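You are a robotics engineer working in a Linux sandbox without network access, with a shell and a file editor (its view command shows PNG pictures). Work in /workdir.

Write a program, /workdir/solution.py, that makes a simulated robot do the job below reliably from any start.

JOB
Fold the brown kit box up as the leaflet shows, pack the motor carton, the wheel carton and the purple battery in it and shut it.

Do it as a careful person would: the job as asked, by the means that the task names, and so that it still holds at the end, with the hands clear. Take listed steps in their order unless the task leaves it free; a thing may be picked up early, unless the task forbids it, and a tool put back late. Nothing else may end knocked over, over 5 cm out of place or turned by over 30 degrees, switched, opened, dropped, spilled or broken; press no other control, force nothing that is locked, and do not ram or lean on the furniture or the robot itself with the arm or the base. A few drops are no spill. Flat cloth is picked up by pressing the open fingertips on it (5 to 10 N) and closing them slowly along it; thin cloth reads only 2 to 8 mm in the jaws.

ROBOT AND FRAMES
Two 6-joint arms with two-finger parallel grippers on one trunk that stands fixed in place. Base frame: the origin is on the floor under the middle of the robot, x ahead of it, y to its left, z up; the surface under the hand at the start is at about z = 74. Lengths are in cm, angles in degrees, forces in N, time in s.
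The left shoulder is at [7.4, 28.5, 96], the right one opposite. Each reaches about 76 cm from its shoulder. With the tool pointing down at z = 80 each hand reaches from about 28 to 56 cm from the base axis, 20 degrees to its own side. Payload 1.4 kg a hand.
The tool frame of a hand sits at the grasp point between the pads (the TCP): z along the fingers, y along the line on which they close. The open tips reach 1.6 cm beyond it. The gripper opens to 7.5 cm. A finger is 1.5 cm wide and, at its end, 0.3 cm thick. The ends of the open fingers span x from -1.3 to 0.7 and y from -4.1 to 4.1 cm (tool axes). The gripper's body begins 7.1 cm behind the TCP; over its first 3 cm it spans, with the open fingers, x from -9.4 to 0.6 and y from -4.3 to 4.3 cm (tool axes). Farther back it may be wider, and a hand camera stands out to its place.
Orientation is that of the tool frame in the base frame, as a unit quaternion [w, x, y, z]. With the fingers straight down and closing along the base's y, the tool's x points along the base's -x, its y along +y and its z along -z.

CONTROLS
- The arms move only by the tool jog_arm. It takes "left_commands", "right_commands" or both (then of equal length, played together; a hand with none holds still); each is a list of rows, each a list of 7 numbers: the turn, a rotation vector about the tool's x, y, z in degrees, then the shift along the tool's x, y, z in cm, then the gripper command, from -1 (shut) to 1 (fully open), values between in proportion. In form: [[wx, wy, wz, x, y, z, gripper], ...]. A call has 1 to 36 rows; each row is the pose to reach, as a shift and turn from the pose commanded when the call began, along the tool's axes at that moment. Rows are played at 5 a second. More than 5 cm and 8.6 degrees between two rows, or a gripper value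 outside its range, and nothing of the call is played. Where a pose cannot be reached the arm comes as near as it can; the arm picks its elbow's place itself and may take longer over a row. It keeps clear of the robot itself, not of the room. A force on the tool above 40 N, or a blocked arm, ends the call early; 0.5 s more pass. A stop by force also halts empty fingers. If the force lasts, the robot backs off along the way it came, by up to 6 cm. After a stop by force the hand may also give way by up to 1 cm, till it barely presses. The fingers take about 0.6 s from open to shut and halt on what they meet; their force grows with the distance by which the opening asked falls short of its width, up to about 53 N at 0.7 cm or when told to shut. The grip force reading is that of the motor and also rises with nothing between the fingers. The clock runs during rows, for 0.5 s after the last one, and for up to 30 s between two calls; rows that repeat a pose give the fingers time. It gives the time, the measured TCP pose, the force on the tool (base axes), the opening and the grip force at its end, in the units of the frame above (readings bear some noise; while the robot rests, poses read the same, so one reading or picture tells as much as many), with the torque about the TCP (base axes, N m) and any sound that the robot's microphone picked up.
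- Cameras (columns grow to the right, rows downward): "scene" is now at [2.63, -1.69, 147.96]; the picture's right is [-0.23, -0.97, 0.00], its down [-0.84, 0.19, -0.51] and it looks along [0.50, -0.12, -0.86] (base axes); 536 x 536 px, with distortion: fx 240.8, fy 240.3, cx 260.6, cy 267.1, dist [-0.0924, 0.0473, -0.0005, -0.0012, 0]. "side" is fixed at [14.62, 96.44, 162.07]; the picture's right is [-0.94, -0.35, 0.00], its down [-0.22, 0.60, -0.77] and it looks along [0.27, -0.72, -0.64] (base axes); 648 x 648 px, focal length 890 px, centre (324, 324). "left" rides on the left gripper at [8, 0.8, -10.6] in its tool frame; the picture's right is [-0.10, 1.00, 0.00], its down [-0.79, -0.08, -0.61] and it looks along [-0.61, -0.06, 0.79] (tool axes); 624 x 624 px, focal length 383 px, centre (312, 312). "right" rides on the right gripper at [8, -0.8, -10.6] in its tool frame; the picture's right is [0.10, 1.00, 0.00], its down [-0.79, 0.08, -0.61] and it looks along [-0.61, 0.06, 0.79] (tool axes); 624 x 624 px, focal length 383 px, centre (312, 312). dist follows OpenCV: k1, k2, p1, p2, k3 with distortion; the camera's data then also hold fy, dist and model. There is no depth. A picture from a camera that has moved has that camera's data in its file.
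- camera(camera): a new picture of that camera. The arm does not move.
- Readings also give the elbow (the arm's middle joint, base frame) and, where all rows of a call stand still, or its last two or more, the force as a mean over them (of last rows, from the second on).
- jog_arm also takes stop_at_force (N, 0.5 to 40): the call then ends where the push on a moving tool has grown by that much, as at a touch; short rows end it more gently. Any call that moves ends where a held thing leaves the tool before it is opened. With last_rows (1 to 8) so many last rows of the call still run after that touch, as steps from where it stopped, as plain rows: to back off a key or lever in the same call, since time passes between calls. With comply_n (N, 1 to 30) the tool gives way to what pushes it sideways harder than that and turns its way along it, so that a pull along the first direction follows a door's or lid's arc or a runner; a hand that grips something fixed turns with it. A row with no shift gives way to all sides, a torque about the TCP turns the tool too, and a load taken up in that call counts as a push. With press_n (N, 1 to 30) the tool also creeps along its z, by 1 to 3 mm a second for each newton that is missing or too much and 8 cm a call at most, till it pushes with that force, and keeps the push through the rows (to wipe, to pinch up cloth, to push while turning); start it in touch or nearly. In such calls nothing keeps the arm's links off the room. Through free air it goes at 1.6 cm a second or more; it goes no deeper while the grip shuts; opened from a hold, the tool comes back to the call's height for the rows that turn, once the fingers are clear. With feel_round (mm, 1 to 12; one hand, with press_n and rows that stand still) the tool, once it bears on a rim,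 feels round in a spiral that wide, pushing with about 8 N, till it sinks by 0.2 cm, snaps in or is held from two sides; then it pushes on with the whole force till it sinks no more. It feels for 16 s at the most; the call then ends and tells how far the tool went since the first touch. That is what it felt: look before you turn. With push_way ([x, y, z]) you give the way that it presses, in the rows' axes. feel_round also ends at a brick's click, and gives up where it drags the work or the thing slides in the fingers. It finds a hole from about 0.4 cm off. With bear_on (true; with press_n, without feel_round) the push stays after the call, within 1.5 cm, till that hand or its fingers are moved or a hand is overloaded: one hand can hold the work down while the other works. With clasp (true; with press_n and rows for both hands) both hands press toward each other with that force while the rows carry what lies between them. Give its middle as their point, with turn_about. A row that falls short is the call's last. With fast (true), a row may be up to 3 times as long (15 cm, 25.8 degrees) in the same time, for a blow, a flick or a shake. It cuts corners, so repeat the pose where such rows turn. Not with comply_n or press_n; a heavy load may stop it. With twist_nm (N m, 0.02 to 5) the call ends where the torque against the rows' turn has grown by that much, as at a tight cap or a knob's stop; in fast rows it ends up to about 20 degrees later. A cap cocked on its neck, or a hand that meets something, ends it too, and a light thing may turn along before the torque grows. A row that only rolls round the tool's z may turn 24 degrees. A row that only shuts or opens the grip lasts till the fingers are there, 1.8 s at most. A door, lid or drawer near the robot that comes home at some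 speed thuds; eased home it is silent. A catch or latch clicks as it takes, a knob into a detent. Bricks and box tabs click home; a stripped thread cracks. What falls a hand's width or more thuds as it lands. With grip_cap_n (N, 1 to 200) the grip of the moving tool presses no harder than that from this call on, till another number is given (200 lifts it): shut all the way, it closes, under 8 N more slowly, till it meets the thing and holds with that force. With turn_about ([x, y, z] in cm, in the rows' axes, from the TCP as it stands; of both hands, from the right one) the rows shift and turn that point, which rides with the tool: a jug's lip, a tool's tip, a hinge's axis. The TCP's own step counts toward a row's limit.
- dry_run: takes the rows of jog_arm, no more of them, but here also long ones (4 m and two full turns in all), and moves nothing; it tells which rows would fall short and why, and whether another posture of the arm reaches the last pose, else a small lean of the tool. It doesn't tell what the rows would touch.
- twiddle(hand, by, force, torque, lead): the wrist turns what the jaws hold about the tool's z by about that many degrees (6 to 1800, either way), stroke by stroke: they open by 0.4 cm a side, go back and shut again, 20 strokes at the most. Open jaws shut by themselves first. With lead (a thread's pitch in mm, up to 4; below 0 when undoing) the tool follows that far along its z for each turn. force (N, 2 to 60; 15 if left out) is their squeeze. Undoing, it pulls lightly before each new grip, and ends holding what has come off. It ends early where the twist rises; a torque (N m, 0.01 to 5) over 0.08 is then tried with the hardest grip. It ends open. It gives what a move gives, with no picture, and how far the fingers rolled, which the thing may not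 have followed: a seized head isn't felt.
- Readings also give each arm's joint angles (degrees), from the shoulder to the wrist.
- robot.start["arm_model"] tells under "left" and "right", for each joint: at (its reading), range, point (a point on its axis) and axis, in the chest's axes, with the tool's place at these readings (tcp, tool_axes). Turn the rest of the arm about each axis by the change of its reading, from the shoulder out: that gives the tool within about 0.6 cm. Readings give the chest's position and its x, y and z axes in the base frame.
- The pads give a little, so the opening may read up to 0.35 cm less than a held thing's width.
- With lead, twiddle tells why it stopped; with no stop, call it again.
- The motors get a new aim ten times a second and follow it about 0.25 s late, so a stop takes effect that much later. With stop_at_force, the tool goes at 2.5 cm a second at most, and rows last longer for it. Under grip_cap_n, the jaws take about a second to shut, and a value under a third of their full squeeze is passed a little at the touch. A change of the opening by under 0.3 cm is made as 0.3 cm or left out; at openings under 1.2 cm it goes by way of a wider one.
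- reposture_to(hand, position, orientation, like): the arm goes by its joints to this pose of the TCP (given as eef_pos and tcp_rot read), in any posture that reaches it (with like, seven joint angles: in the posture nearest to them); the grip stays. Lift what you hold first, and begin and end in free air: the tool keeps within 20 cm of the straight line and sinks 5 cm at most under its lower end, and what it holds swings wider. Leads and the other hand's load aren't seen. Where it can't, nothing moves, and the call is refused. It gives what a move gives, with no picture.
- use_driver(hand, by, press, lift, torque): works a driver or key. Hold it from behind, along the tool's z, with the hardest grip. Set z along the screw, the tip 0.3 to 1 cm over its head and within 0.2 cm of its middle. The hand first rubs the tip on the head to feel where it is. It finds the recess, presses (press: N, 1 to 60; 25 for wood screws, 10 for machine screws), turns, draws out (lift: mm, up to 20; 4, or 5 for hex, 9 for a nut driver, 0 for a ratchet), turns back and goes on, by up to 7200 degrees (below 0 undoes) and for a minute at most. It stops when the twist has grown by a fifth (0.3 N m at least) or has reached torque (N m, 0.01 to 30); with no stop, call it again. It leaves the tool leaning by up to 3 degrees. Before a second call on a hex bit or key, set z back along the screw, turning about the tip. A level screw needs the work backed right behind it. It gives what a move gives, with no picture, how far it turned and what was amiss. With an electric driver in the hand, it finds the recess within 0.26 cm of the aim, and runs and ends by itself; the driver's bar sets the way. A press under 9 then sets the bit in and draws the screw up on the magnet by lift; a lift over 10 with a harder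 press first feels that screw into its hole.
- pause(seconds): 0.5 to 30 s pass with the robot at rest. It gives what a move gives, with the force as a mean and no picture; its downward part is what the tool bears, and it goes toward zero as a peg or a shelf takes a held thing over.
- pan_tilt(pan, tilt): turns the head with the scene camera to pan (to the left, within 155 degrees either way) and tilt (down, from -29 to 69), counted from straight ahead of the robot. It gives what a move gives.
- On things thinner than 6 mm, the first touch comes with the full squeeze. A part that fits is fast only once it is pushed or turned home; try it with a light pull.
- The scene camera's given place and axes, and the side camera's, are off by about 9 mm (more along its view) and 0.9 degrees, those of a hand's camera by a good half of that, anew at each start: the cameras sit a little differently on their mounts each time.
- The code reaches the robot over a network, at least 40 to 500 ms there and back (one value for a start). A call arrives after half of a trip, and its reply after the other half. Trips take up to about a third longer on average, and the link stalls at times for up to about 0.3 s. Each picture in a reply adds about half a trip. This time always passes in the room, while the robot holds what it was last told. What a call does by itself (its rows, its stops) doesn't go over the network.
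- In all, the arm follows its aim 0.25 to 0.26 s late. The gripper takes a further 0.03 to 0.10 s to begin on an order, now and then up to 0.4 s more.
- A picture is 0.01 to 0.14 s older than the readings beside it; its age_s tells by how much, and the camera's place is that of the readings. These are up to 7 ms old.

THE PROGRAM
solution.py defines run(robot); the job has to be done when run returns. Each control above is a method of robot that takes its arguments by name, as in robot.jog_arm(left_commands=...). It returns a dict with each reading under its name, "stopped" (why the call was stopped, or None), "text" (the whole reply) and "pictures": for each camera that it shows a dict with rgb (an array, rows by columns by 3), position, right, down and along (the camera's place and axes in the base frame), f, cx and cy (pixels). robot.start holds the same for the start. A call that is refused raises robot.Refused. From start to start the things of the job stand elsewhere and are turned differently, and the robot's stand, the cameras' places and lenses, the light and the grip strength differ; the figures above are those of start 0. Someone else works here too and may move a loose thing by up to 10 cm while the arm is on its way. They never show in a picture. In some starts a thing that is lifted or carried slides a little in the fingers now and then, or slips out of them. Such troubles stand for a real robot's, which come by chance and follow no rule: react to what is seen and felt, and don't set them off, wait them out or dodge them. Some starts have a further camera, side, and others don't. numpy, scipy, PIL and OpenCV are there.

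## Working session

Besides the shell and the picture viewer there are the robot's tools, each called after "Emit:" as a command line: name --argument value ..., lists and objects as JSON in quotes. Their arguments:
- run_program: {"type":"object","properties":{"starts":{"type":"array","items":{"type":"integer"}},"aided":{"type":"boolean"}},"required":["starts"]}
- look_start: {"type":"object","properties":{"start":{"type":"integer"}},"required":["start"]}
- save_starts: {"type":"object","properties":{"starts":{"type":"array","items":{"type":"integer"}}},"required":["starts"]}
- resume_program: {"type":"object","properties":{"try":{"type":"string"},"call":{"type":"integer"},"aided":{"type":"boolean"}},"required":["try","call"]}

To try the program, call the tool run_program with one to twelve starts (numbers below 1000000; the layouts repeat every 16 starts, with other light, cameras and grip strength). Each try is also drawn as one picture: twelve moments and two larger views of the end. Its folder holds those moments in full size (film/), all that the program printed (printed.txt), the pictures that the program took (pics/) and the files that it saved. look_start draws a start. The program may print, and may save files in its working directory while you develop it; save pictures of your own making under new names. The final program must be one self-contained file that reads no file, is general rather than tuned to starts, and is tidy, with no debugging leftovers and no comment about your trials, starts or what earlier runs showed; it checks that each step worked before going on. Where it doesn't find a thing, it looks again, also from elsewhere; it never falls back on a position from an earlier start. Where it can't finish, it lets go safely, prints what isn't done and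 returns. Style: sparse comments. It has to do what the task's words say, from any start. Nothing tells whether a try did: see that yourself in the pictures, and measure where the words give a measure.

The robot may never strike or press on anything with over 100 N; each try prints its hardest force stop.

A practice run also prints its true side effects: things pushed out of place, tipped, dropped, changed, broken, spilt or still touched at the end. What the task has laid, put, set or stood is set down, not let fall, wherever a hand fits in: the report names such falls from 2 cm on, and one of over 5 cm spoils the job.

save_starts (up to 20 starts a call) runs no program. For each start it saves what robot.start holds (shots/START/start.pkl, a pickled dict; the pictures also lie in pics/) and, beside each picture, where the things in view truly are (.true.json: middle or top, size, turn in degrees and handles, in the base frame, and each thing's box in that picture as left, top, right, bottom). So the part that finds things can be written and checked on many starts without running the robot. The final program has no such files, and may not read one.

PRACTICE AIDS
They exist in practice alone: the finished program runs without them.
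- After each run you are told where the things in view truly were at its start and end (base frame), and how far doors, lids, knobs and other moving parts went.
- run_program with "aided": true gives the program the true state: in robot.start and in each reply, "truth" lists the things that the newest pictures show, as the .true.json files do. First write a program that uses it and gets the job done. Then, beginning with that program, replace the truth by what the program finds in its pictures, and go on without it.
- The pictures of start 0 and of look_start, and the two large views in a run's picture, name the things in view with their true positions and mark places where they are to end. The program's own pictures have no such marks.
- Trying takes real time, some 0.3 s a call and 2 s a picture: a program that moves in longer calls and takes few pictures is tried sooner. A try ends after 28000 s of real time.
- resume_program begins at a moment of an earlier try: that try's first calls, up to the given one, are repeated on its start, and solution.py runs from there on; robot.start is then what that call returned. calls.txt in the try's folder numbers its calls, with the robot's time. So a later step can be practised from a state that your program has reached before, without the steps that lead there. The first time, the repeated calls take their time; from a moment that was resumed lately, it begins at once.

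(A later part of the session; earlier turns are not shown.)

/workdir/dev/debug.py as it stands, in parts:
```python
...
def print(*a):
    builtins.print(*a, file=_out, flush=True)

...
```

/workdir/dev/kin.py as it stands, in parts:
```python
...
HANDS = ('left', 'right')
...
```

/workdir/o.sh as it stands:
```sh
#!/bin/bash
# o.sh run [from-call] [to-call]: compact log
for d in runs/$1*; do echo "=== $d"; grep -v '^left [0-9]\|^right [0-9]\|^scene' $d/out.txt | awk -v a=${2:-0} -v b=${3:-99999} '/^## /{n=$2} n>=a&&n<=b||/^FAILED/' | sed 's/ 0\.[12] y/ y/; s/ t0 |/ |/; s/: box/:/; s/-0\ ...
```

Emit:
run_program --starts '[11,9,5]' --aided true

```text
start 11: the program ran to its end; ended at 756 s after 374 calls; force stops 0; side effects: kit box front is still touched; kit box inner is still touched; picture: runs/116_start11/film.png
truly, at the start (base frame, cm): brown kit box middle [38.7, 5.2, 74.1], turned 9.0 degrees; motor carton middle [48.6, -21.8, 75.9], turned -85.0 degrees; brown kit box inside top [38.7, 5.4, 74.3], turned 9.0 degrees; wheel carton middle [41.2, -22.2, 75.6], turned -85.0 degrees; purple battery middle [33.7, -22.6, 75.2], turned -90.0 degrees; blue parts tray middle [41.2, -22.2, 74.6], turned -87.0 degrees; brown kit box inner wall middle [41.3, -11.1, 74.1], turned to 0.0 degrees (shut 90.0, open 0.0); brown kit box left side middle [27.3, 3.4, 74.1], turned to 0.0 degrees (shut 90.0, open 0.0); brown kit box left front ear middle [29.0, -7.7, 74.1], turned to -0.0 degrees (shut 90.0, open 0.0); brown kit box wall top middle [40.9, -8.4, 74.1], turned to -0.0 degrees (shut 90.0, open 0.0); brown kit box front wall middle [40.4, -5.7, 74.1], turned to -0.0 degrees (shut 90.0, open 0.0); brown kit box left back ear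 middle [25.6, 14.3, 74.1], turned to 0.0 degrees (shut 90.0, open 0.0); brown kit box back wall middle [37.0, 16.2, 74.1], turned to -0.0 degrees (shut 90.0, open 0.0); brown kit box right front ear middle [51.9, -4.1, 74.1], turned to -0.0 degrees (shut 90.0, open 0.0); brown kit box left lid wing middle [24.9, 25.3, 74.1], turned to 0.0 degrees (shut 90.0, open 0.0); brown kit box right side middle [50.1, 7.0, 74.1], turned to 0.0 degrees (shut 90.0, open 0.0)
truly, at the end (base frame, cm): brown kit box middle [42.7, 12.1, 74.2], turned 0.0 degrees; motor carton middle [48.6, -21.8, 75.9], turned -85.0 degrees; brown kit box inside top [42.7, 12.3, 74.3], turned 0.0 degrees; wheel carton middle [41.2, -22.2, 75.6], turned -85.0 degrees; purple battery middle [33.7, -22.6, 75.2], turned -90.0 degrees; brown kit box front wall middle [42.8, 3.5, 76.6], turned to 89.8 degrees (shut 90.0, open 0.0); brown kit box inner wall middle [42.8, 4.1, 76.7], turned to 94.1 degrees (shut 90.0, open 0.0); brown kit box wall top middle [42.8, 3.8, 79.0], turned to 86.5 degrees (shut 90.0, open 0.0); brown kit box right front ear middle [49.0, 3.8, 76.6], turned to 89.6 degrees (shut 90.0, open 0.0); brown kit box left front ear middle [36.5, 3.8, 76.6], turned to 89.6 degrees (shut 90.0, open 0.0); brown kit box right side middle [51.9, 12.2, 76.6], turned to 90.2 degrees (shut 90.0, open 0.0); brown kit box left side middle [33.5, 12.1, 76.6], turned to 89.1 degrees (shut 90.0, open 0.0); brown kit box lid flap middle [42.7, 38.6, 88.9], turned to -1.0 degrees (shut 90.0, open 0.0); brown kit box left lid wing middle [32.8, 30.1, 83.8], turned to 52.6 degrees (shut 90.0, open 0.0); brown kit box right back ear middle [49.1, 20.4, 76.5], turned to 90.7 degrees (shut 90.0, open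 0.0); brown kit box left back ear middle [36.2, 20.4, 76.6], turned to 90.2 degrees (shut 90.0, open 0.0)
truly, parts that move: brown kit box inner wall turns from 90 (shut) to 0 (open) degrees: 0 at the start, 0 to 109.9 on the way, 94.1 at the end; brown kit box left side turns from 90 (shut) to 0 (open) degrees: 0 at the start, 0 to 147.8 on the way, 89.1 at the end; brown kit box left front ear turns from 90 (shut) to 0 (open) degrees: -0 at the start, -27.8 to 169.5 on the way, 89.6 at the end; brown kit box wall top turns from 90 (shut) to 0 (open) degrees: -0 at the start, -0 to 98.4 on the way, 86.5 at the end; brown kit box front wall turns from 90 (shut) to 0 (open) degrees: -0 at the start, -0.1 to 90.7 on the way, 89.8 at the end; brown kit box left back ear turns from 90 (shut) to 0 (open) degrees: 0 at the start, -27.8 to 169 on the way, 90.2 at the end; brown kit box back wall turns from 90 (shut) to 0 (open) degrees: -0 at the start, -3.1 to 23.9 on the way, 23.8 at the end; brown kit box right front ear turns from 90 (shut) to 0 (open) degrees: -0 at the start, -53.1 to 172 on the way, 89.6 at the end

start 9: the program crashed; ended at 455 s after 198 calls; force stops 0; side effects: kit box right side is still touched; picture: runs/116_start9/film.png
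truly, at the start (base frame, cm): brown kit box middle [32.0, 17.7, 74.1], turned 15.0 degrees; motor carton middle [36.7, -10.0, 75.9], turned 21.0 degrees; brown kit box inside top [31.9, 17.9, 74.3], turned 15.0 degrees; wheel carton middle [39.2, -17.1, 75.6], turned 21.0 degrees; purple battery middle [41.8, -24.1, 75.2], turned 16.0 degrees; blue parts tray middle [39.2, -17.1, 74.6], turned 19.0 degrees; brown kit box front wall middle [34.8, 7.0, 74.1], turned to -0.0 degrees (shut 90.0, open 0.0); brown kit box wall top middle [35.5, 4.4, 74.1], turned to -0.0 degrees (shut 90.0, open 0.0); brown kit box left side middle [20.8, 14.7, 74.1], turned to 0.0 degrees (shut 90.0, open 0.0); brown kit box left front ear middle [23.7, 3.9, 74.1], turned to -0.0 degrees (shut 90.0, open 0.0); brown kit box inner wall middle [36.2, 1.8, 74.1], turned to 0.0 degrees (shut 90.0, open 0.0); brown kit box right side middle [43.1, 20.7, 74.1], turned to 0.0 degrees (shut 90.0, open 0.0); brown kit box right front ear middle [46.0, 9.8, 74.1], turned to -0.0 degrees (shut 90.0, open 0.0); brown kit box back wall middle [29.1, 28.4, 74.1], turned to -0.0 degrees (shut 90.0, open 0.0); brown kit box left back ear middle [18.0, 25.4, 74.1], turned to 0.0 degrees (shut 90.0, open 0.0); brown kit box right back ear middle [40.3, 31.3, 74.1], turned to 0.0 degrees (shut 90.0, open 0.0)
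truly, at the end (base frame, cm): brown kit box middle [38.1, 17.8, 74.2], turned 0.0 degrees; motor carton middle [36.7, -10.1, 75.9], turned 22.0 degrees; brown kit box inside top [38.1, 18.0, 74.3], turned 0.0 degrees; wheel carton middle [39.2, -17.1, 75.6], turned 22.0 degrees; purple battery middle [41.7, -24.2, 75.2], turned 17.0 degrees; brown kit box right back ear middle [48.3, 28.8, 76.4], turned to -16.8 degrees (shut 90.0, open 0.0); brown kit box right side middle [47.6, 17.9, 76.6], turned to 81.8 degrees (shut 90.0, open 0.0); brown kit box right front ear middle [49.0, 7.0, 76.4], turned to -26.9 degrees (shut 90.0, open 0.0); brown kit box back wall middle [38.0, 28.9, 74.3], turned to 2.5 degrees (shut 90.0, open 0.0); box leaflet middle [63.9, 12.1, 87.3], turned -90.0 degrees; brown kit box right lid wing middle [48.5, 39.8, 74.5], turned to 0.3 degrees (shut 90.0, open 0.0); brown kit box lid middle [38.0, 39.4, 74.5], turned to -1.3 degrees (shut 90.0, open 0.0); brown kit box front wall middle [38.2, 6.7, 74.2], turned to 0.4 degrees (shut 90.0, open 0.0); brown kit box wall top middle [38.2, 4.0, 74.2], turned to 0.6 degrees (shut 90.0, open 0.0); brown kit box inner wall middle [38.2, 1.3, 74.3], turned to 0.1 degrees (shut 90.0, open 0.0); brown kit box left side middle [28.9, 17.8, 76.6], turned to 89.5 degrees (shut 90.0, open 0.0)
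truly, parts that move: brown kit box front wall turns from 90 (shut) to 0 (open) degrees: -0 at the start, -0 to 2.3 on the way, 0.4 at the end; brown kit box wall top turns from 90 (shut) to 0 (open) degrees: -0 at the start, -0 to 0.8 on the way, 0.6 at the end; brown kit box left side turns from 90 (shut) to 0 (open) degrees: 0 at the start, 0 to 149.2 on the way, 89.5 at the end; brown kit box left front ear turns from 90 (shut) to 0 (open) degrees: -0 at the start, -32.7 to 166.3 on the way, 87.6 at the end; brown kit box inner wall turns from 90 (shut) to 0 (open) degrees: 0 at the start, 0 to 0.1 on the way, 0.1 at the end; brown kit box right side turns from 90 (shut) to 0 (open) degrees: 0 at the start, 0 to 153.7 on the way, 81.8 at the end; brown kit box right front ear turns from 90 (shut) to 0 (open) degrees: -0 at the start, -50.2 to -0 on the way, -26.9 at the end; brown kit box back wall turns from 90 (shut) to 0 (open) degrees: -0 at the start, -0 to 21.8 on the way, 2.5 at the end
Traceback (most recent call last):
  File "solution.py", line 1824, in run
    exp(body, box)
    ~~~^^^^^^^^^^^
  File "solution.py", line 1882, in exp
    proceed(body, box, D.table, D.items)
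    ~~~~~~~^^^^^^^^^^^^^^^^^^^^^^^^^^^^^
  File "solution.py", line 1699, in proceed
    action(body, box, *arguments)
    ~~~~~~^^^^^^^^^^^^^^^^^^^^^^^
  File "solution.py", line 1255, in fold_front_ear
    swing_ear(body, box.folded({side + ' side': 82}), side + ' front ear')
    ~~~~~~~~~^^^^^^^^^^^^^^^^^^^^^^^^^^^^^^^^^^^^^^^^^^^^^^^^^^^^^^^^^^^^^
  File "solution.py", line 1245, in swing_ear
    body.swing(**{hand: beside.shifted(7 * Z)})
    ~~~~~~~~~~^^^^^^^^^^^^^^^^^^^^^^^^^^^^^^^^^
  File "solution.py", line 611, in swing
    if arm.unsure or abs(arm.strain()).max() > 2:
                         ~~~~~~~~~~^^
  File "solution.py", line 421, in strain
    return s.sent + s.sag - s.q - s.way * s.slack
           ~~~~~~~~~~~~~~~^~~~~
TypeError: unsupported operand type(s) for -: 'float' and 'NoneType'

start 5: the program ran to its end; ended at 488 s after 207 calls; force stops 4, the hardest at 40 N; side effects: none; picture: runs/116_start5/film.png
truly, at the start (base frame, cm): brown kit box middle [51.5, 9.0, 74.1], turned 26.0 degrees; motor carton middle [52.6, -17.8, 75.9], turned 80.0 degrees; brown kit box inside top [51.4, 9.2, 74.3], turned 26.0 degrees; wheel carton middle [59.9, -19.4, 75.6], turned 80.0 degrees; purple battery middle [67.3, -21.0, 75.2], turned 75.0 degrees; brown kit box left back ear middle [36.3, 13.9, 74.1], turned to 0.0 degrees (shut 90.0, open 0.0); brown kit box left side middle [41.0, 4.0, 74.1], turned to 0.0 degrees (shut 90.0, open 0.0); brown kit box left lid wing middle [32.4, 24.2, 74.1], turned to 0.0 degrees (shut 90.0, open 0.0); brown kit box left front ear middle [45.9, -6.1, 74.1], turned to -0.0 degrees (shut 90.0, open 0.0); brown kit box back wall middle [46.7, 19.0, 74.1], turned to -0.0 degrees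 (shut 90.0, open 0.0); brown kit box lid middle [42.1, 28.5, 74.1], turned to 0.0 degrees (shut 90.0, open 0.0); blue parts tray middle [59.9, -19.4, 74.6], turned 78.0 degrees; brown kit box inner wall middle [58.6, -5.9, 74.1], turned to 0.0 degrees (shut 90.0, open 0.0); brown kit box wall top middle [57.5, -3.5, 74.1], turned to -0.0 degrees (shut 90.0, open 0.0); brown kit box front wall middle [56.3, -1.0, 74.1], turned to -0.0 degrees (shut 90.0, open 0.0); brown kit box lid flap middle [37.7, 37.6, 74.1], turned to 0.0 degrees (shut 90.0, open 0.0)
truly, at the end (base frame, cm): brown kit box middle [44.5, 14.1, 74.2], turned 5.0 degrees; motor carton middle [52.6, -17.8, 75.9], turned 80.0 degrees; brown kit box inside top [44.5, 14.3, 74.3], turned 5.0 degrees; wheel carton middle [59.9, -19.4, 75.6], turned 80.0 degrees; purple battery middle [67.3, -21.0, 75.2], turned 75.0 degrees; brown kit box right front ear middle [55.8, 4.0, 76.5], turned to -21.3 degrees (shut 90.0, open 0.0); brown kit box wall top middle [45.7, 0.4, 74.2], turned to 0.5 degrees (shut 90.0, open 0.0); brown kit box inner wall middle [45.9, -2.3, 74.2], turned to 0.0 degrees (shut 90.0, open 0.0); brown kit box front wall middle [45.4, 3.1, 74.2], turned to 0.5 degrees (shut 90.0, open 0.0); brown kit box left front ear middle [39.1, 5.4, 76.5], turned to 90.8 degrees (shut 90.0, open 0.0); brown kit box right side middle [53.8, 14.9, 76.6], turned to 85.9 degrees (shut 90.0, open 0.0); brown kit box right back ear middle [53.6, 25.9, 76.5], turned to -15.2 degrees (shut 90.0, open 0.0); brown kit box lid middle [42.7, 35.7, 74.1], turned to 0.2 degrees (shut 90.0, open 0.0); brown kit box right lid wing middle [53.2, 36.9, 74.2], turned to 0.3 degrees (shut 90.0, open 0.0); brown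 kit box back wall middle [43.6, 25.2, 74.2], turned to -0.2 degrees (shut 90.0, open 0.0); brown kit box left side middle [35.4, 13.4, 76.6], turned to 91.4 degrees (shut 90.0, open 0.0)
truly, parts that move: brown kit box left back ear turns from 90 (shut) to 0 (open) degrees: 0 at the start, -50.8 to 0.1 on the way, -27.5 at the end; brown kit box left side turns from 90 (shut) to 0 (open) degrees: 0 at the start, 0 to 152.3 on the way, 91.4 at the end; brown kit box left lid wing turns from 90 (shut) to 0 (open) degrees: 0 at the start, 0 to 1.4 on the way, 1.3 at the end; brown kit box left front ear turns from 90 (shut) to 0 (open) degrees: -0 at the start, -50.9 to 168.8 on the way, 90.8 at the end; brown kit box back wall turns from 90 (shut) to 0 (open) degrees: -0 at the start, -1.6 to 14.5 on the way, -0.2 at the end; brown kit box lid turns from 90 (shut) to 0 (open) degrees: 0 at the start, -0.7 to 1.8 on the way, 0.2 at the end; brown kit box inner wall turns from 90 (shut) to 0 (open) degrees: 0 at the start, 0 to 0 on the way, 0 at the end; brown kit box wall top turns from 90 (shut) to 0 (open) degrees: -0 at the start, -0 to 0.5 on the way, 0.5 at the end
```

```bash
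cd /workdir; ./o.sh 116 | grep -v 'seen\|landed\|again\|^ *File\|~~' | grep -v 'ear: \|start: \|tilted\|down: \|sweep\|dragged' | cut -c1-200
```

```text
=== runs/116_start11
edge 21.0 end -47.0 foot [200.  200.  200.   61.   60.   59.5  58.5  58.5] [array([-0.6, -0.5,  1.1,  0.6, -2. , -0.3]), array([-0.7,  0.8, -0.1,  2.5,  0.8,  2. ])]
gauge [-0.87 -0.15 -0.31]
## 30 drag [38.5 12.   0. ]
[41 99s] look: 0.7 -0.7 y1 | 
## 41 start far side
[56 128s] look: -0.1 0.1 y-0 | RS 19 RBE 37
## 56 raise side right
[69 150s] look: -0.5 0.2 y0 | RS 48 RBE 36
## 69 bend side right
[75 161s] pinched: 0.3 -0.2 y-0 | RS 88 RBE 36 | l 9.6,2.1,2.7 e 0.4,-0.4,0.3 F -0,0,-3 g 0.2/53
[76 166s] over 154: 0 0.1 y-0 | RS 146 RFE -17 RBE -18 | l 7.1,2.6,2.0 e 0,0.1,0.9 F 3,-0,-6 g 0.5/53
[77 197s] held: 0 0.1 y-0 | RS 154 RFE -53 RBE -54 | l 6.9,2.6,1.5 e -0.2,0.1,0.4 F 2,-0,-6 g 0.2/53
[87 210s] look: 0.5 -0.3 y-0 | RS 89 RFE -29 RBE -20
## 87 start near side
[92 219s] pinched: 0.1 0 y0 | RS 90 RFE -29 | l 9.2,8.0,2.7 e 0.1,0.1,0.2 F -0,-0,-3 g 0.2/53
[107 244s] look: -0.1 -0.6 y-1 | LS 26 RS 90 RFE -29 RBE -10
## 107 raise side left
[120 266s] look: 0 0 y1 | LS 59 RS 85 RFE -29 RBE -11
## 120 bend side left
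[126 277s] pinched: -0.4 0.2 0.3 y1 t1 | LS 87 RS 86 RFE -29 | r -9.4,-2.5,2.2 e -0.2,0,-0.2 F -1,-2,1 g 0.2/53
[127 282s] over 154: 1.9 1.1 0.3 y-6 t1 | LS 144 LFE -13 LBE -13 RS 86 RFE -29 RBE -11 | r -5.8,-0.7,1.3 e 1.6,0.8,0.1 F -0,-2,-0 g 0.2/53
[128 312s] held: 1.6 0.8 0.3 y-6 t1 | LS 148 LFE -28 LBE -28 RS 86 RFE -29 RBE -11 | r -6.1,-1.1,1.2 e 1.3,0.4,0 F -1,-1,-2 g 0.2/53
[138 326s] look: 0.2 0.1 y-0 | LS 87 LFE -14 LBE -14 RS 85 RFE -29 RBE -11
## 138 fold front ear left
[143 334s] pinched: 0.1 0.2 y0 | LS 82 LFE -14 LBE -14 RS 86 RBE -11 | l -9.5,5.6,2.2 e 0,0.1,-0.2 F 0,-1,-6 g 0.2/53
[157 357s] look: 0.6 0 y0 | LS 89 LFE 91 LBE -14 RS 85 RFE -29 RBE -11
## 157 drag [38.5 12.   0. ]
[168 378s] look: 0.3 0 y1 | LS 88 LFE 75 LBE -14 RS 85 RFE -29 RBE -11
## 168 fold front ear right
[173 386s] pinched: -0.1 0 y-0 | LS 88 LFE 75 LBE -14 RS 82 RFE -29 RBE -11 | l 9.4,5.4,2.7 e -0.1,-0.1,0.2 F 0,-0,-3 g 0.2/53
[187 409s] look: -0.5 0.2 y-0 | LS 88 LFE 75 LBE -13 RS 92 RFE 92 RBE -11
## 187 start front
[192 418s] pinched: -0.3 0.1 y-0 | LS 88 LFE 75 LBE -13 RS 90 RFE 92 RBE -11 | l 8.9,5.5,2.5 e -0.2,0,0.1 F -0,0,-2 g 0.2/53
[207 443s] look: -0.3 0.2 y1 | FW 16 LS 84 LFE 78 LBE -13 RS 89 RFE 91 RBE -11
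## 207 roll front
   !! 211 stopped in row 17 (right hand): the held thing left the tool
   !! 213 stopped in row 5 (right hand): the held thing left the tool
[214 465s] low: -0.1 0.1 y0 | FW 90 WT 98 IW 57 LS 90 LFE 91 LBE -13 RS 90 RFE 91 RBE -11 | r 0.4,-7.2,0.6 e 0.4,0.2,0.1 F -0,0,-5 g 2.9/1
[215 467s] shut: 0 0 y0 | FW 90 WT 70 IW 110 LS 89 LFE 90 LBE -13 RS 90 RFE 90 RBE -11 | r 0.5,-8.3,0.3 e 0.5,0,-0.2 F -1,-0,2 g 0.8/40
[216 469s] seat: 0 0 y0 | FW 90 WT 72 IW 108 LS 89 LFE 90 LBE -13 RS 90 RFE 90 RBE -11 | r 0.5,-8.3,0.4 e 0.5,0,-0.1 F -1,-0,-12 g 0.9/9
[218 474s] shut: 0 0 y0 | FW 90 WT 77 IW 104 LS 89 LFE 90 LBE -13 RS 90 RFE 90 RBE -11 | r 0.5,-8.4,3.1 e 0.5,-0.1,-0.1 F -0,0,0 g 0.9/53
   !! 219 heard: click, click
[219 477s] seat: -0.1 -0.1 y0 | FW 90 WT 87 IW 94 LS 89 LFE 90 LBE -13 RS 90 RFE 90 RBE -11 | r 0.5,-8.3,0.2 e 0.5,0,-0.3 F -1,-0,-13 g 0.9/9
[231 493s] look: -0.1 -0.1 y0 | LBE -13 RBE -11
## 231 take box
[234 502s] taken: -0.1 0.1 y0 | LBE -13 RBE -11 | r 0.8,-8.3,1.0 e -0.2,0,-0.2 F 0,-0,-3 g 0.9/53
## 234 fold back ear left
[243 518s] look: 0 0.1 y0 | LBE 90 RBE -11
## 243 fold back ear right
[253 536s] look: 0.1 0.1 y1 | LBE 90 RBE 91
## 253 raise back
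[257 551s] pinched: -0.3 -0.1 -0.1 y1 t32 |  | l 0,30.9,-1.2 e 0,-0.1,-0.2 F -0,0,0 g 0.2/53 | r 0.7,-8.4,1.1 e -0.3,-0.1,-0.1 F -1,-0,0 g 0.9/54
[258 556s] up: 0 -0.2 y1 | BW 90 LID 16 FLAP -8 | l 0.7,3.5,22.0 e 0.7,0.1,0.7 F -1,-1,2 g 0.2/53 | r 0.9,-8.5,1.1 e -0.1,-0.2,-0.1 F 1,0,-5 g 0.9/53
[265 570s] look: 0.1 0 y-0 | BW 34 LBE 90 RBE 91
wing place left [40.  5.  0.] 124.0 118.84842473342562
## 265 fold wing left
[269 581s] pinched -1.0 12: 0 0 y0 t1 | BW 30 LID 5 FLAP -8 LLW 10 RBE 91 | l -10.9,22.5,10.7 e 0,0.2,-0.3 F 0,1,2 g 0.2/53
[271 604s] wing: 0.5 -0.1 3.2 y8 t19 | BW -4 LID -18 FLAP -17 LBE 90 LLW 95 | l -9.9,22.3,10.5 e -2.4,0.8,-1.5 F 7,1,6 g 0.3/53
[278 620s] look: 1.5 0.7 2.6 y0 t16 | BW 23 LID -10 LBE 90 LLW 53 RBE 91
## 278 slide 40.2 12.8 0.6 0
[284 628s] look: 1.5 0.9 2.1 y0 t12 | BW 4 LID -10 LBE 90 LLW 53 RBE 91
## 284 slide 39.0 10.0 0 0
[290 635s] look: 1.5 1.6 2.1 y1 t11 | BW 8 LID -10 FLAP -6 LBE 90 LLW 53 RBE 91
## 290 slide 40.8 12.2 2.1 0
[296 642s] look: 1.4 0.4 1.9 y-0 t11 | BW 5 LID -10 LBE 90 LLW 53 RBE 91
## 296 slide 39.0 10.0 0 0
[302 650s] look: 1.6 1.1 1.7 y1 t9 | BW 11 LID -10 LBE 90 LLW 53 RBE 91
## 302 slide 41.4 11.2 2.1 0
[308 657s] look: 0.9 0.3 1.8 y-0 t11 | BW 6 LID -10 LBE 90 LLW 53 RBE 91
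## 308 slide 39.0 10.0 0 0
[314 664s] look: 1.6 0.8 1.5 y-0 t8 | BW 12 LID -10 LBE 90 LLW 53 RBE 91
## 314 slide 41.2 11.2 0.6 0
[320 671s] look: 0.9 0.3 1.6 y-1 t9 | BW 8 LID -10 LBE 90 LLW 53 RBE 91
## 320 slide 39.0 10.0 0 0
[326 678s] look: 1.8 0.8 1.4 y-0 t7 | BW 13 LID -10 LBE 90 LLW 53 RBE 91
## 326 slide 41.3 10.9 0.3 0
[332 686s] look: 0.9 0.3 1.5 y-1 t9 | BW 9 LID -10 LBE 90 LLW 53 RBE 91
## 332 slide 39.0 10.0 0 0
[338 693s] look: 1.6 0.6 1.3 y-0 t7 | BW 12 LID -10 LBE 90 LLW 53 RBE 91
## 338 slide 41.4 11.0 0.7 0
[344 700s] look: 0.8 0.2 1.5 y0 t8 | BW 10 LID -10 LBE 90 LLW 53 RBE 91
## 344 slide 39.0 10.0 0 0
[350 707s] look: 1.6 0.5 1.2 y-0 t7 | BW 12 LID -10 LBE 90 LLW 53 RBE 91
## 350 slide 41.3 10.9 0.5 0
[356 714s] look: 0.8 0.1 1.4 y-1 t8 | BW 10 LID -10 LBE 90 LLW 53 RBE 91
## 356 slide 39.0 10.0 0 0
[362 722s] look: 1.7 0.5 1.1 y-0 t6 | BW 24 LID -10 LBE 90 LLW 53 RBE 91
## 362 raise back
[366 736s] pinched: 0.5 0 0.8 y1 t18 | BW 21 LID -10 FLAP -7 LLW 53 | l -0.2,29.7,5.5 e -0.2,-0.6,-0.1 F -1,2,0 g 0.2/53 | r 1.6,-8.2,1.8 e 0.6,0.1,0.6 F -1,0,-1 g 0.9/53
[367 741s] up: 0.7 -0.1 y0 t1 | BW 90 LID 16 FLAP -9 LLW 53 | l 0,3.5,21.3 e 0,0.1,0.1 F -1,-1,4 g 0.2/53 | r 1.6,-8.4,0.9 e 0.6,-0.1,-0.3 F -0,-0,-4 g 0.9/53
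[374 755s] look: 0.7 0.1 y-1 | BW 38 LBE 90 LLW 53 RBE 91
wing place right [38.  5. 18.] 119.5 06835134519832202
FAILED could not slide ['exp:1882', 'proceed:1696']
[374 755s] at failure: -0.1 0.3 y-0 | BW 38 LBE 90 LLW 53 RBE 91 | l -7.9,18.9,23.8 e 0,-0.3,-0.1 F 0,1,-3 g 7.5/0 | r 0.8,-7.9,0.9 e 0.5,0.2,-0.3 F -0,-0,-4 g 0.8/53
=== runs/116_start5
right missed
right missed
   !! 30 stopped (right hand): the force on the tool passed its limit at 40 N (the readings are from after the stop)
edge 29.5 end -50.5 foot [200.  200.  200.  200.   70.5  71.5  72.5  73.5] [array([ 3.8, -0.4,  0.4, -3. ,  2.5, -0.1]), array([-2.5,  0.6,  0.3,  5.4,  2.1,  0.6])]
gauge [-0.25 -2.24 -3.61]
## 36 drag [38.5 12.   0. ]
[48 134s] look: 1.4 -0.9 y4 | 
## 48 drag [38.5 12.   0. ]
[60 157s] look: 0.5 -0.5 y1 | 
## 60 start far side
[76 189s] look: -0.4 -0.5 y-1 | RS 24 RBE 22
## 76 raise side right
[90 214s] look: -0.5 -0.5 y-0 | RS 51 RBE 22
## 90 bend side right
[96 226s] pinched: -1.2 -0.6 y-1 | RS 86 RBE 22 | l 8.5,2.3,1.9 e -0.8,-0.2,-0.6 F 0,1,0 g 0.2/56
[97 231s] over 154: -1.9 -0.5 y-1 | RS 147 RFE -19 RBE -20 | l 6.6,2.6,1.2 e -0.5,0.1,0.1 F 3,0,-5 g 0.4/56
[98 262s] held: -1.8 -0.5 y-1 | RS 153 RFE -46 RBE -47 | l 6.5,2.6,0.9 e -0.6,0.1,-0.2 F 3,0,-5 g 0.2/56
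[109 276s] look: -0.2 -0.8 y-1 | RS 88 RFE -25 RBE -23
## 109 drag [43. 12.  0.]
   !! 115 stopped (right hand): the force on the tool passed its limit at 40 N (the readings are from after the stop)
[122 301s] look: -0.1 -0.2 y-1 | RS 88 RFE -25 RBE -23
## 122 start near side
[127 312s] pinched: -0.7 -0.8 y1 | RS 89 RFE -25 RBE -6 | l 8.8,7.4,1.4 e -0.3,-0.5,-1.0 F -0,1,1 g 0.2/55
[143 340s] look: -1.0 -1.0 y1 | LS 29 RS 87 RFE -25 RBE -15
## 143 raise side left
[157 364s] look: 0.1 -0.9 y1 | LS 55 RS 87 RFE -25 RBE -15
## 157 bend side left
[163 376s] pinched: 0 -0.4 y-0 | LS 87 RS 86 RFE -25 | r -9.2,-2.6,2.1 e 0,-0.1,-0.3 F -0,-1,-1 g 0.2/56
[164 382s] over 154: 0.1 -0.7 0.5 y-13 t2 | FW 3 LS 146 LFE -16 LBE -16 RS 86 RFE -25 RBE -15 | r -4.3,1.1,4.9 e 3.1,2.1,3.8 F -3,-5,-3 g 0.3/56
[165 412s] held: -1.1 -1.7 y-13 | LS 152 LFE -51 LBE -51 RS 86 RFE -25 RBE -15 | r -7.9,-1.4,0.8 e -0.4,-0.4,-0.3 F -2,-2,-3 g 0.2/56
[176 429s] look: 0.9 0.2 y-0 | LS 87 LFE -28 LBE -28 RS 86 RFE -21 RBE -15
## 176 drag [43. 12.  0.]
   !! 182 stopped (right hand): the force on the tool passed its limit at 40 N (the readings are from after the stop)
[190 454s] look: 0.3 -0.3 y0 | LS 87 LFE -28 LBE -28 RS 86 RFE -21 RBE -15
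## 190 fold front ear left
[195 464s] pinched: -0.3 -0.4 y1 | LS 82 LFE -28 LBE -28 RS 86 RBE -15 | l -9.4,5.6,2.6 e 0,0.1,0.1 F 0,-1,-3 g 0.2/46
   !! 207 stopped in row 1 (right hand): the force on the tool passed its limit at 40 N (the readings are from after the stop)
FAILED stopped in row 1 (right hand): the force on the tool passed its limit at 40 N (the readings are from after the stop)
[207 488s] at failure: 0.2 -0.3 y1 | LS 91 LFE 91 RS 86 RFE -21 RBE -15 | l 5.1,19.2,20.9 e 0,0,0.1 F 0,-0,-1 g 7.5/0 | r 7.8,-13.0,16.9 e 0,0,0 F -0,-0,0 g 7.5/0
=== runs/116_start9
edge 21.5 end -43.5 foot [200.  200.   56.   55.5  55.5  55.   54.5  57.5] [array([-0.5, -0.6,  0.4, -3.7, -1.7, -1.6]), array([-0.4, -0. ,  0.3, -2.2,  0.7, -0.8])]
gauge [ 1.2  -0.3  -0.38]
## 30 drag [37.5 15.   0. ]
[41 106s] look: 0 0.5 y6 | 
## 41 drag [37.5 15.   0. ]
[52 128s] look: 0 0.2 y3 | 
## 52 start far side
[67 158s] look: -0.1 0.2 y0 | RS 22 RBE 28
## 67 raise side right
[80 182s] look: -0.1 0.1 y0 | RS 38 RBE 27
## 80 bend side right
[86 194s] pinched: -1.5 -0.1 y1 | RS 85 RBE 27 | l 8.0,2.6,2.8 e -1.3,0.1,0.3 F 1,0,-3 g 0.2/60
[87 199s] over 154: -0.3 -0.3 y0 | RS 146 RFE -18 RBE -19 | l 7.0,2.5,1.7 e -0.1,0,0.5 F 2,0,-5 g 0.4/59
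[88 230s] held: -0.3 -0.3 y0 | RS 154 RFE -50 RBE -51 | l 6.8,2.4,1.3 e -0.3,-0.1,0.1 F 1,0,-5 g 0.2/60
[98 244s] look: 0.6 -0.6 y0 | RS 89 RFE -27 RBE -24
## 98 start near side
[103 253s] pinched: -0.3 0.1 y0 | RS 90 RFE -27 RBE -16 | l 9.1,7.7,2.6 e -0.1,-0.2,0.2 F 0,0,-3 g 0.2/59
[119 282s] look: -0.7 -0.1 y-1 | BW 4 LS 28 RS 90 RFE -27 RBE -17
## 119 drag [38.5 15.   0. ]
[130 303s] look: 0.6 0.5 y-0 | LS 28 RS 90 RFE -27 RBE -17
## 130 raise side left
[143 326s] look: -0.1 0 y1 | LS 65 RS 90 RFE -27 RBE -17
## 143 bend side left
[149 337s] pinched: 0 0.1 y-1 | BW 3 LS 88 RS 90 RFE -27 | r -9.1,-2.6,2.1 e 0.2,-0.1,-0.3 F -0,0,-2 g 0.2/60
[150 342s] over 154: 1.4 1.3 0.3 y-9 t1 | BW 3 LS 145 LFE -16 LBE -16 RS 90 RFE -27 RBE -17 | r -6.2,-0.3,1.5 e 1.2,1.2,0.4 F 0,-3,-0 g 0.2/60
[151 373s] held: 1.2 0.9 0.3 y-8 t1 | BW 3 LS 149 LFE -33 LBE -33 RS 90 RFE -27 RBE -17 | r -6.3,-0.8,1.4 e 1.0,0.7,0.2 F 0,-0,-2 g 0.2/60
[162 388s] look: 0.5 0.2 y-1 | BW 3 LS 87 LFE -16 LBE -17 RS 89 RFE -27 RBE -17
## 162 drag [38.5 17.5  0. ]
[173 410s] look: 0.3 0.1 y1 | LS 87 LFE -16 LBE -17 RS 89 RFE -27 RBE -17
## 173 fold front ear left
[178 420s] pinched: -0.4 0.2 y0 | LS 82 LFE -16 LBE -17 RS 90 RBE -17 | l -9.7,5.5,2.3 e -0.2,0,-0.1 F 0,-0,-3 g 0.2/59
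[192 443s] look: 0.6 0 y-1 | LS 90 LFE 88 LBE -17 RS 89 RFE -27 RBE -17
## 192 fold front ear right
[197 452s] pinched: -0.3 0.1 y-0 | LS 90 LFE 88 LBE -17 RS 82 RFE -27 RBE -17 | l 9.3,5.5,2.4 e -0.1,0,-0.1 F 0,-0,-2 g 0.2/60
    return s.sent + s.sag - s.q - s.way * s.slack
TypeError: unsupported operand type(s) for -: 'float' and 'NoneType'
```

```bash
cd /workdir && python3 - <<'E'
import sys; sys.path.insert(0,'/workdir/dev')
from lib import *
for run in ('116_start5','116_start9','116_start11','110_start0'):
    L,_,_=pickle.load(open(f'/workdir/runs/{run}/log.pkl','rb'))
    rows=[]
    for c,ctl,r in L:
        for h in HANDS:
            k=h+'_joint angles'
            if k in r and ctl!='camera':
                if r.get('stopped') and '40 N' in r['stopped'] and h in r['stopped']: print(run,c,h,r[k],r[h+'_force'],r[h+'_eef_pos'])
                rows.append((r[k][3],np.linalg.norm(r[h+'_force']),c))
    rows=np.array(rows)
    print(run,[(a,len(m:=rows[(rows[:,0]>=a)&(rows[:,0]<b)]),m[:,1].max().round() if len(m) else 0) for a,b in zip((0,20,25,30,35,40,50),(20,25,30,35,40,50,70))])
E
```

```text
116_start5 30 right [52.0, 72.0, 0.0, 28.6, 60.5, 118.9, 3.5] [6.3, 9.4, -2.0] [46.21, 8.76, 83.24]
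116_start5 115 right [40.7, 59.2, 0.0, 28.0, 71.0, 92.1, -58.1] [8.0, 7.3, 1.1] [50.96, 2.91, 93.62]
116_start5 182 right [41.0, 60.4, 0.0, 30.1, 70.3, 91.9, -57.8] [8.1, 6.9, 0.8] [50.42, 2.9, 91.48]
116_start5 207 right [40.2, 60.2, 0.0, 26.6, 70.2, 91.9, -58.6] [7.9, 7.5, 0.8] [51.76, 3.05, 93.58]
116_start5 [(0, 0, 0), (20, 5, np.float64(34.0)), (25, 11, np.float64(15.0)), (30, 2, np.float64(35.0)), (35, 10, np.float64(14.0)), (40, 0, 0), (50, 38, np.float64(16.0))]
116_start9 [(0, 1, np.float64(1.0)), (20, 0, 0), (25, 0, 0), (30, 2, np.float64(11.0)), (35, 3, np.float64(12.0)), (40, 11, np.float64(12.0)), (50, 40, np.float64(16.0))]
116_start11 [(0, 0, 0), (20, 0, 0), (25, 0, 0), (30, 1, np.float64(10.0)), (35, 6, np.float64(12.0)), (40, 15, np.float64(12.0)), (50, 27, np.float64(17.0))]
110_start0 [(0, 0, 0), (20, 0, 0), (25, 0, 0), (30, 0, 0), (35, 2, np.float64(11.0)), (40, 27, np.float64(12.0)), (50, 42, np.float64(27.0))]
```

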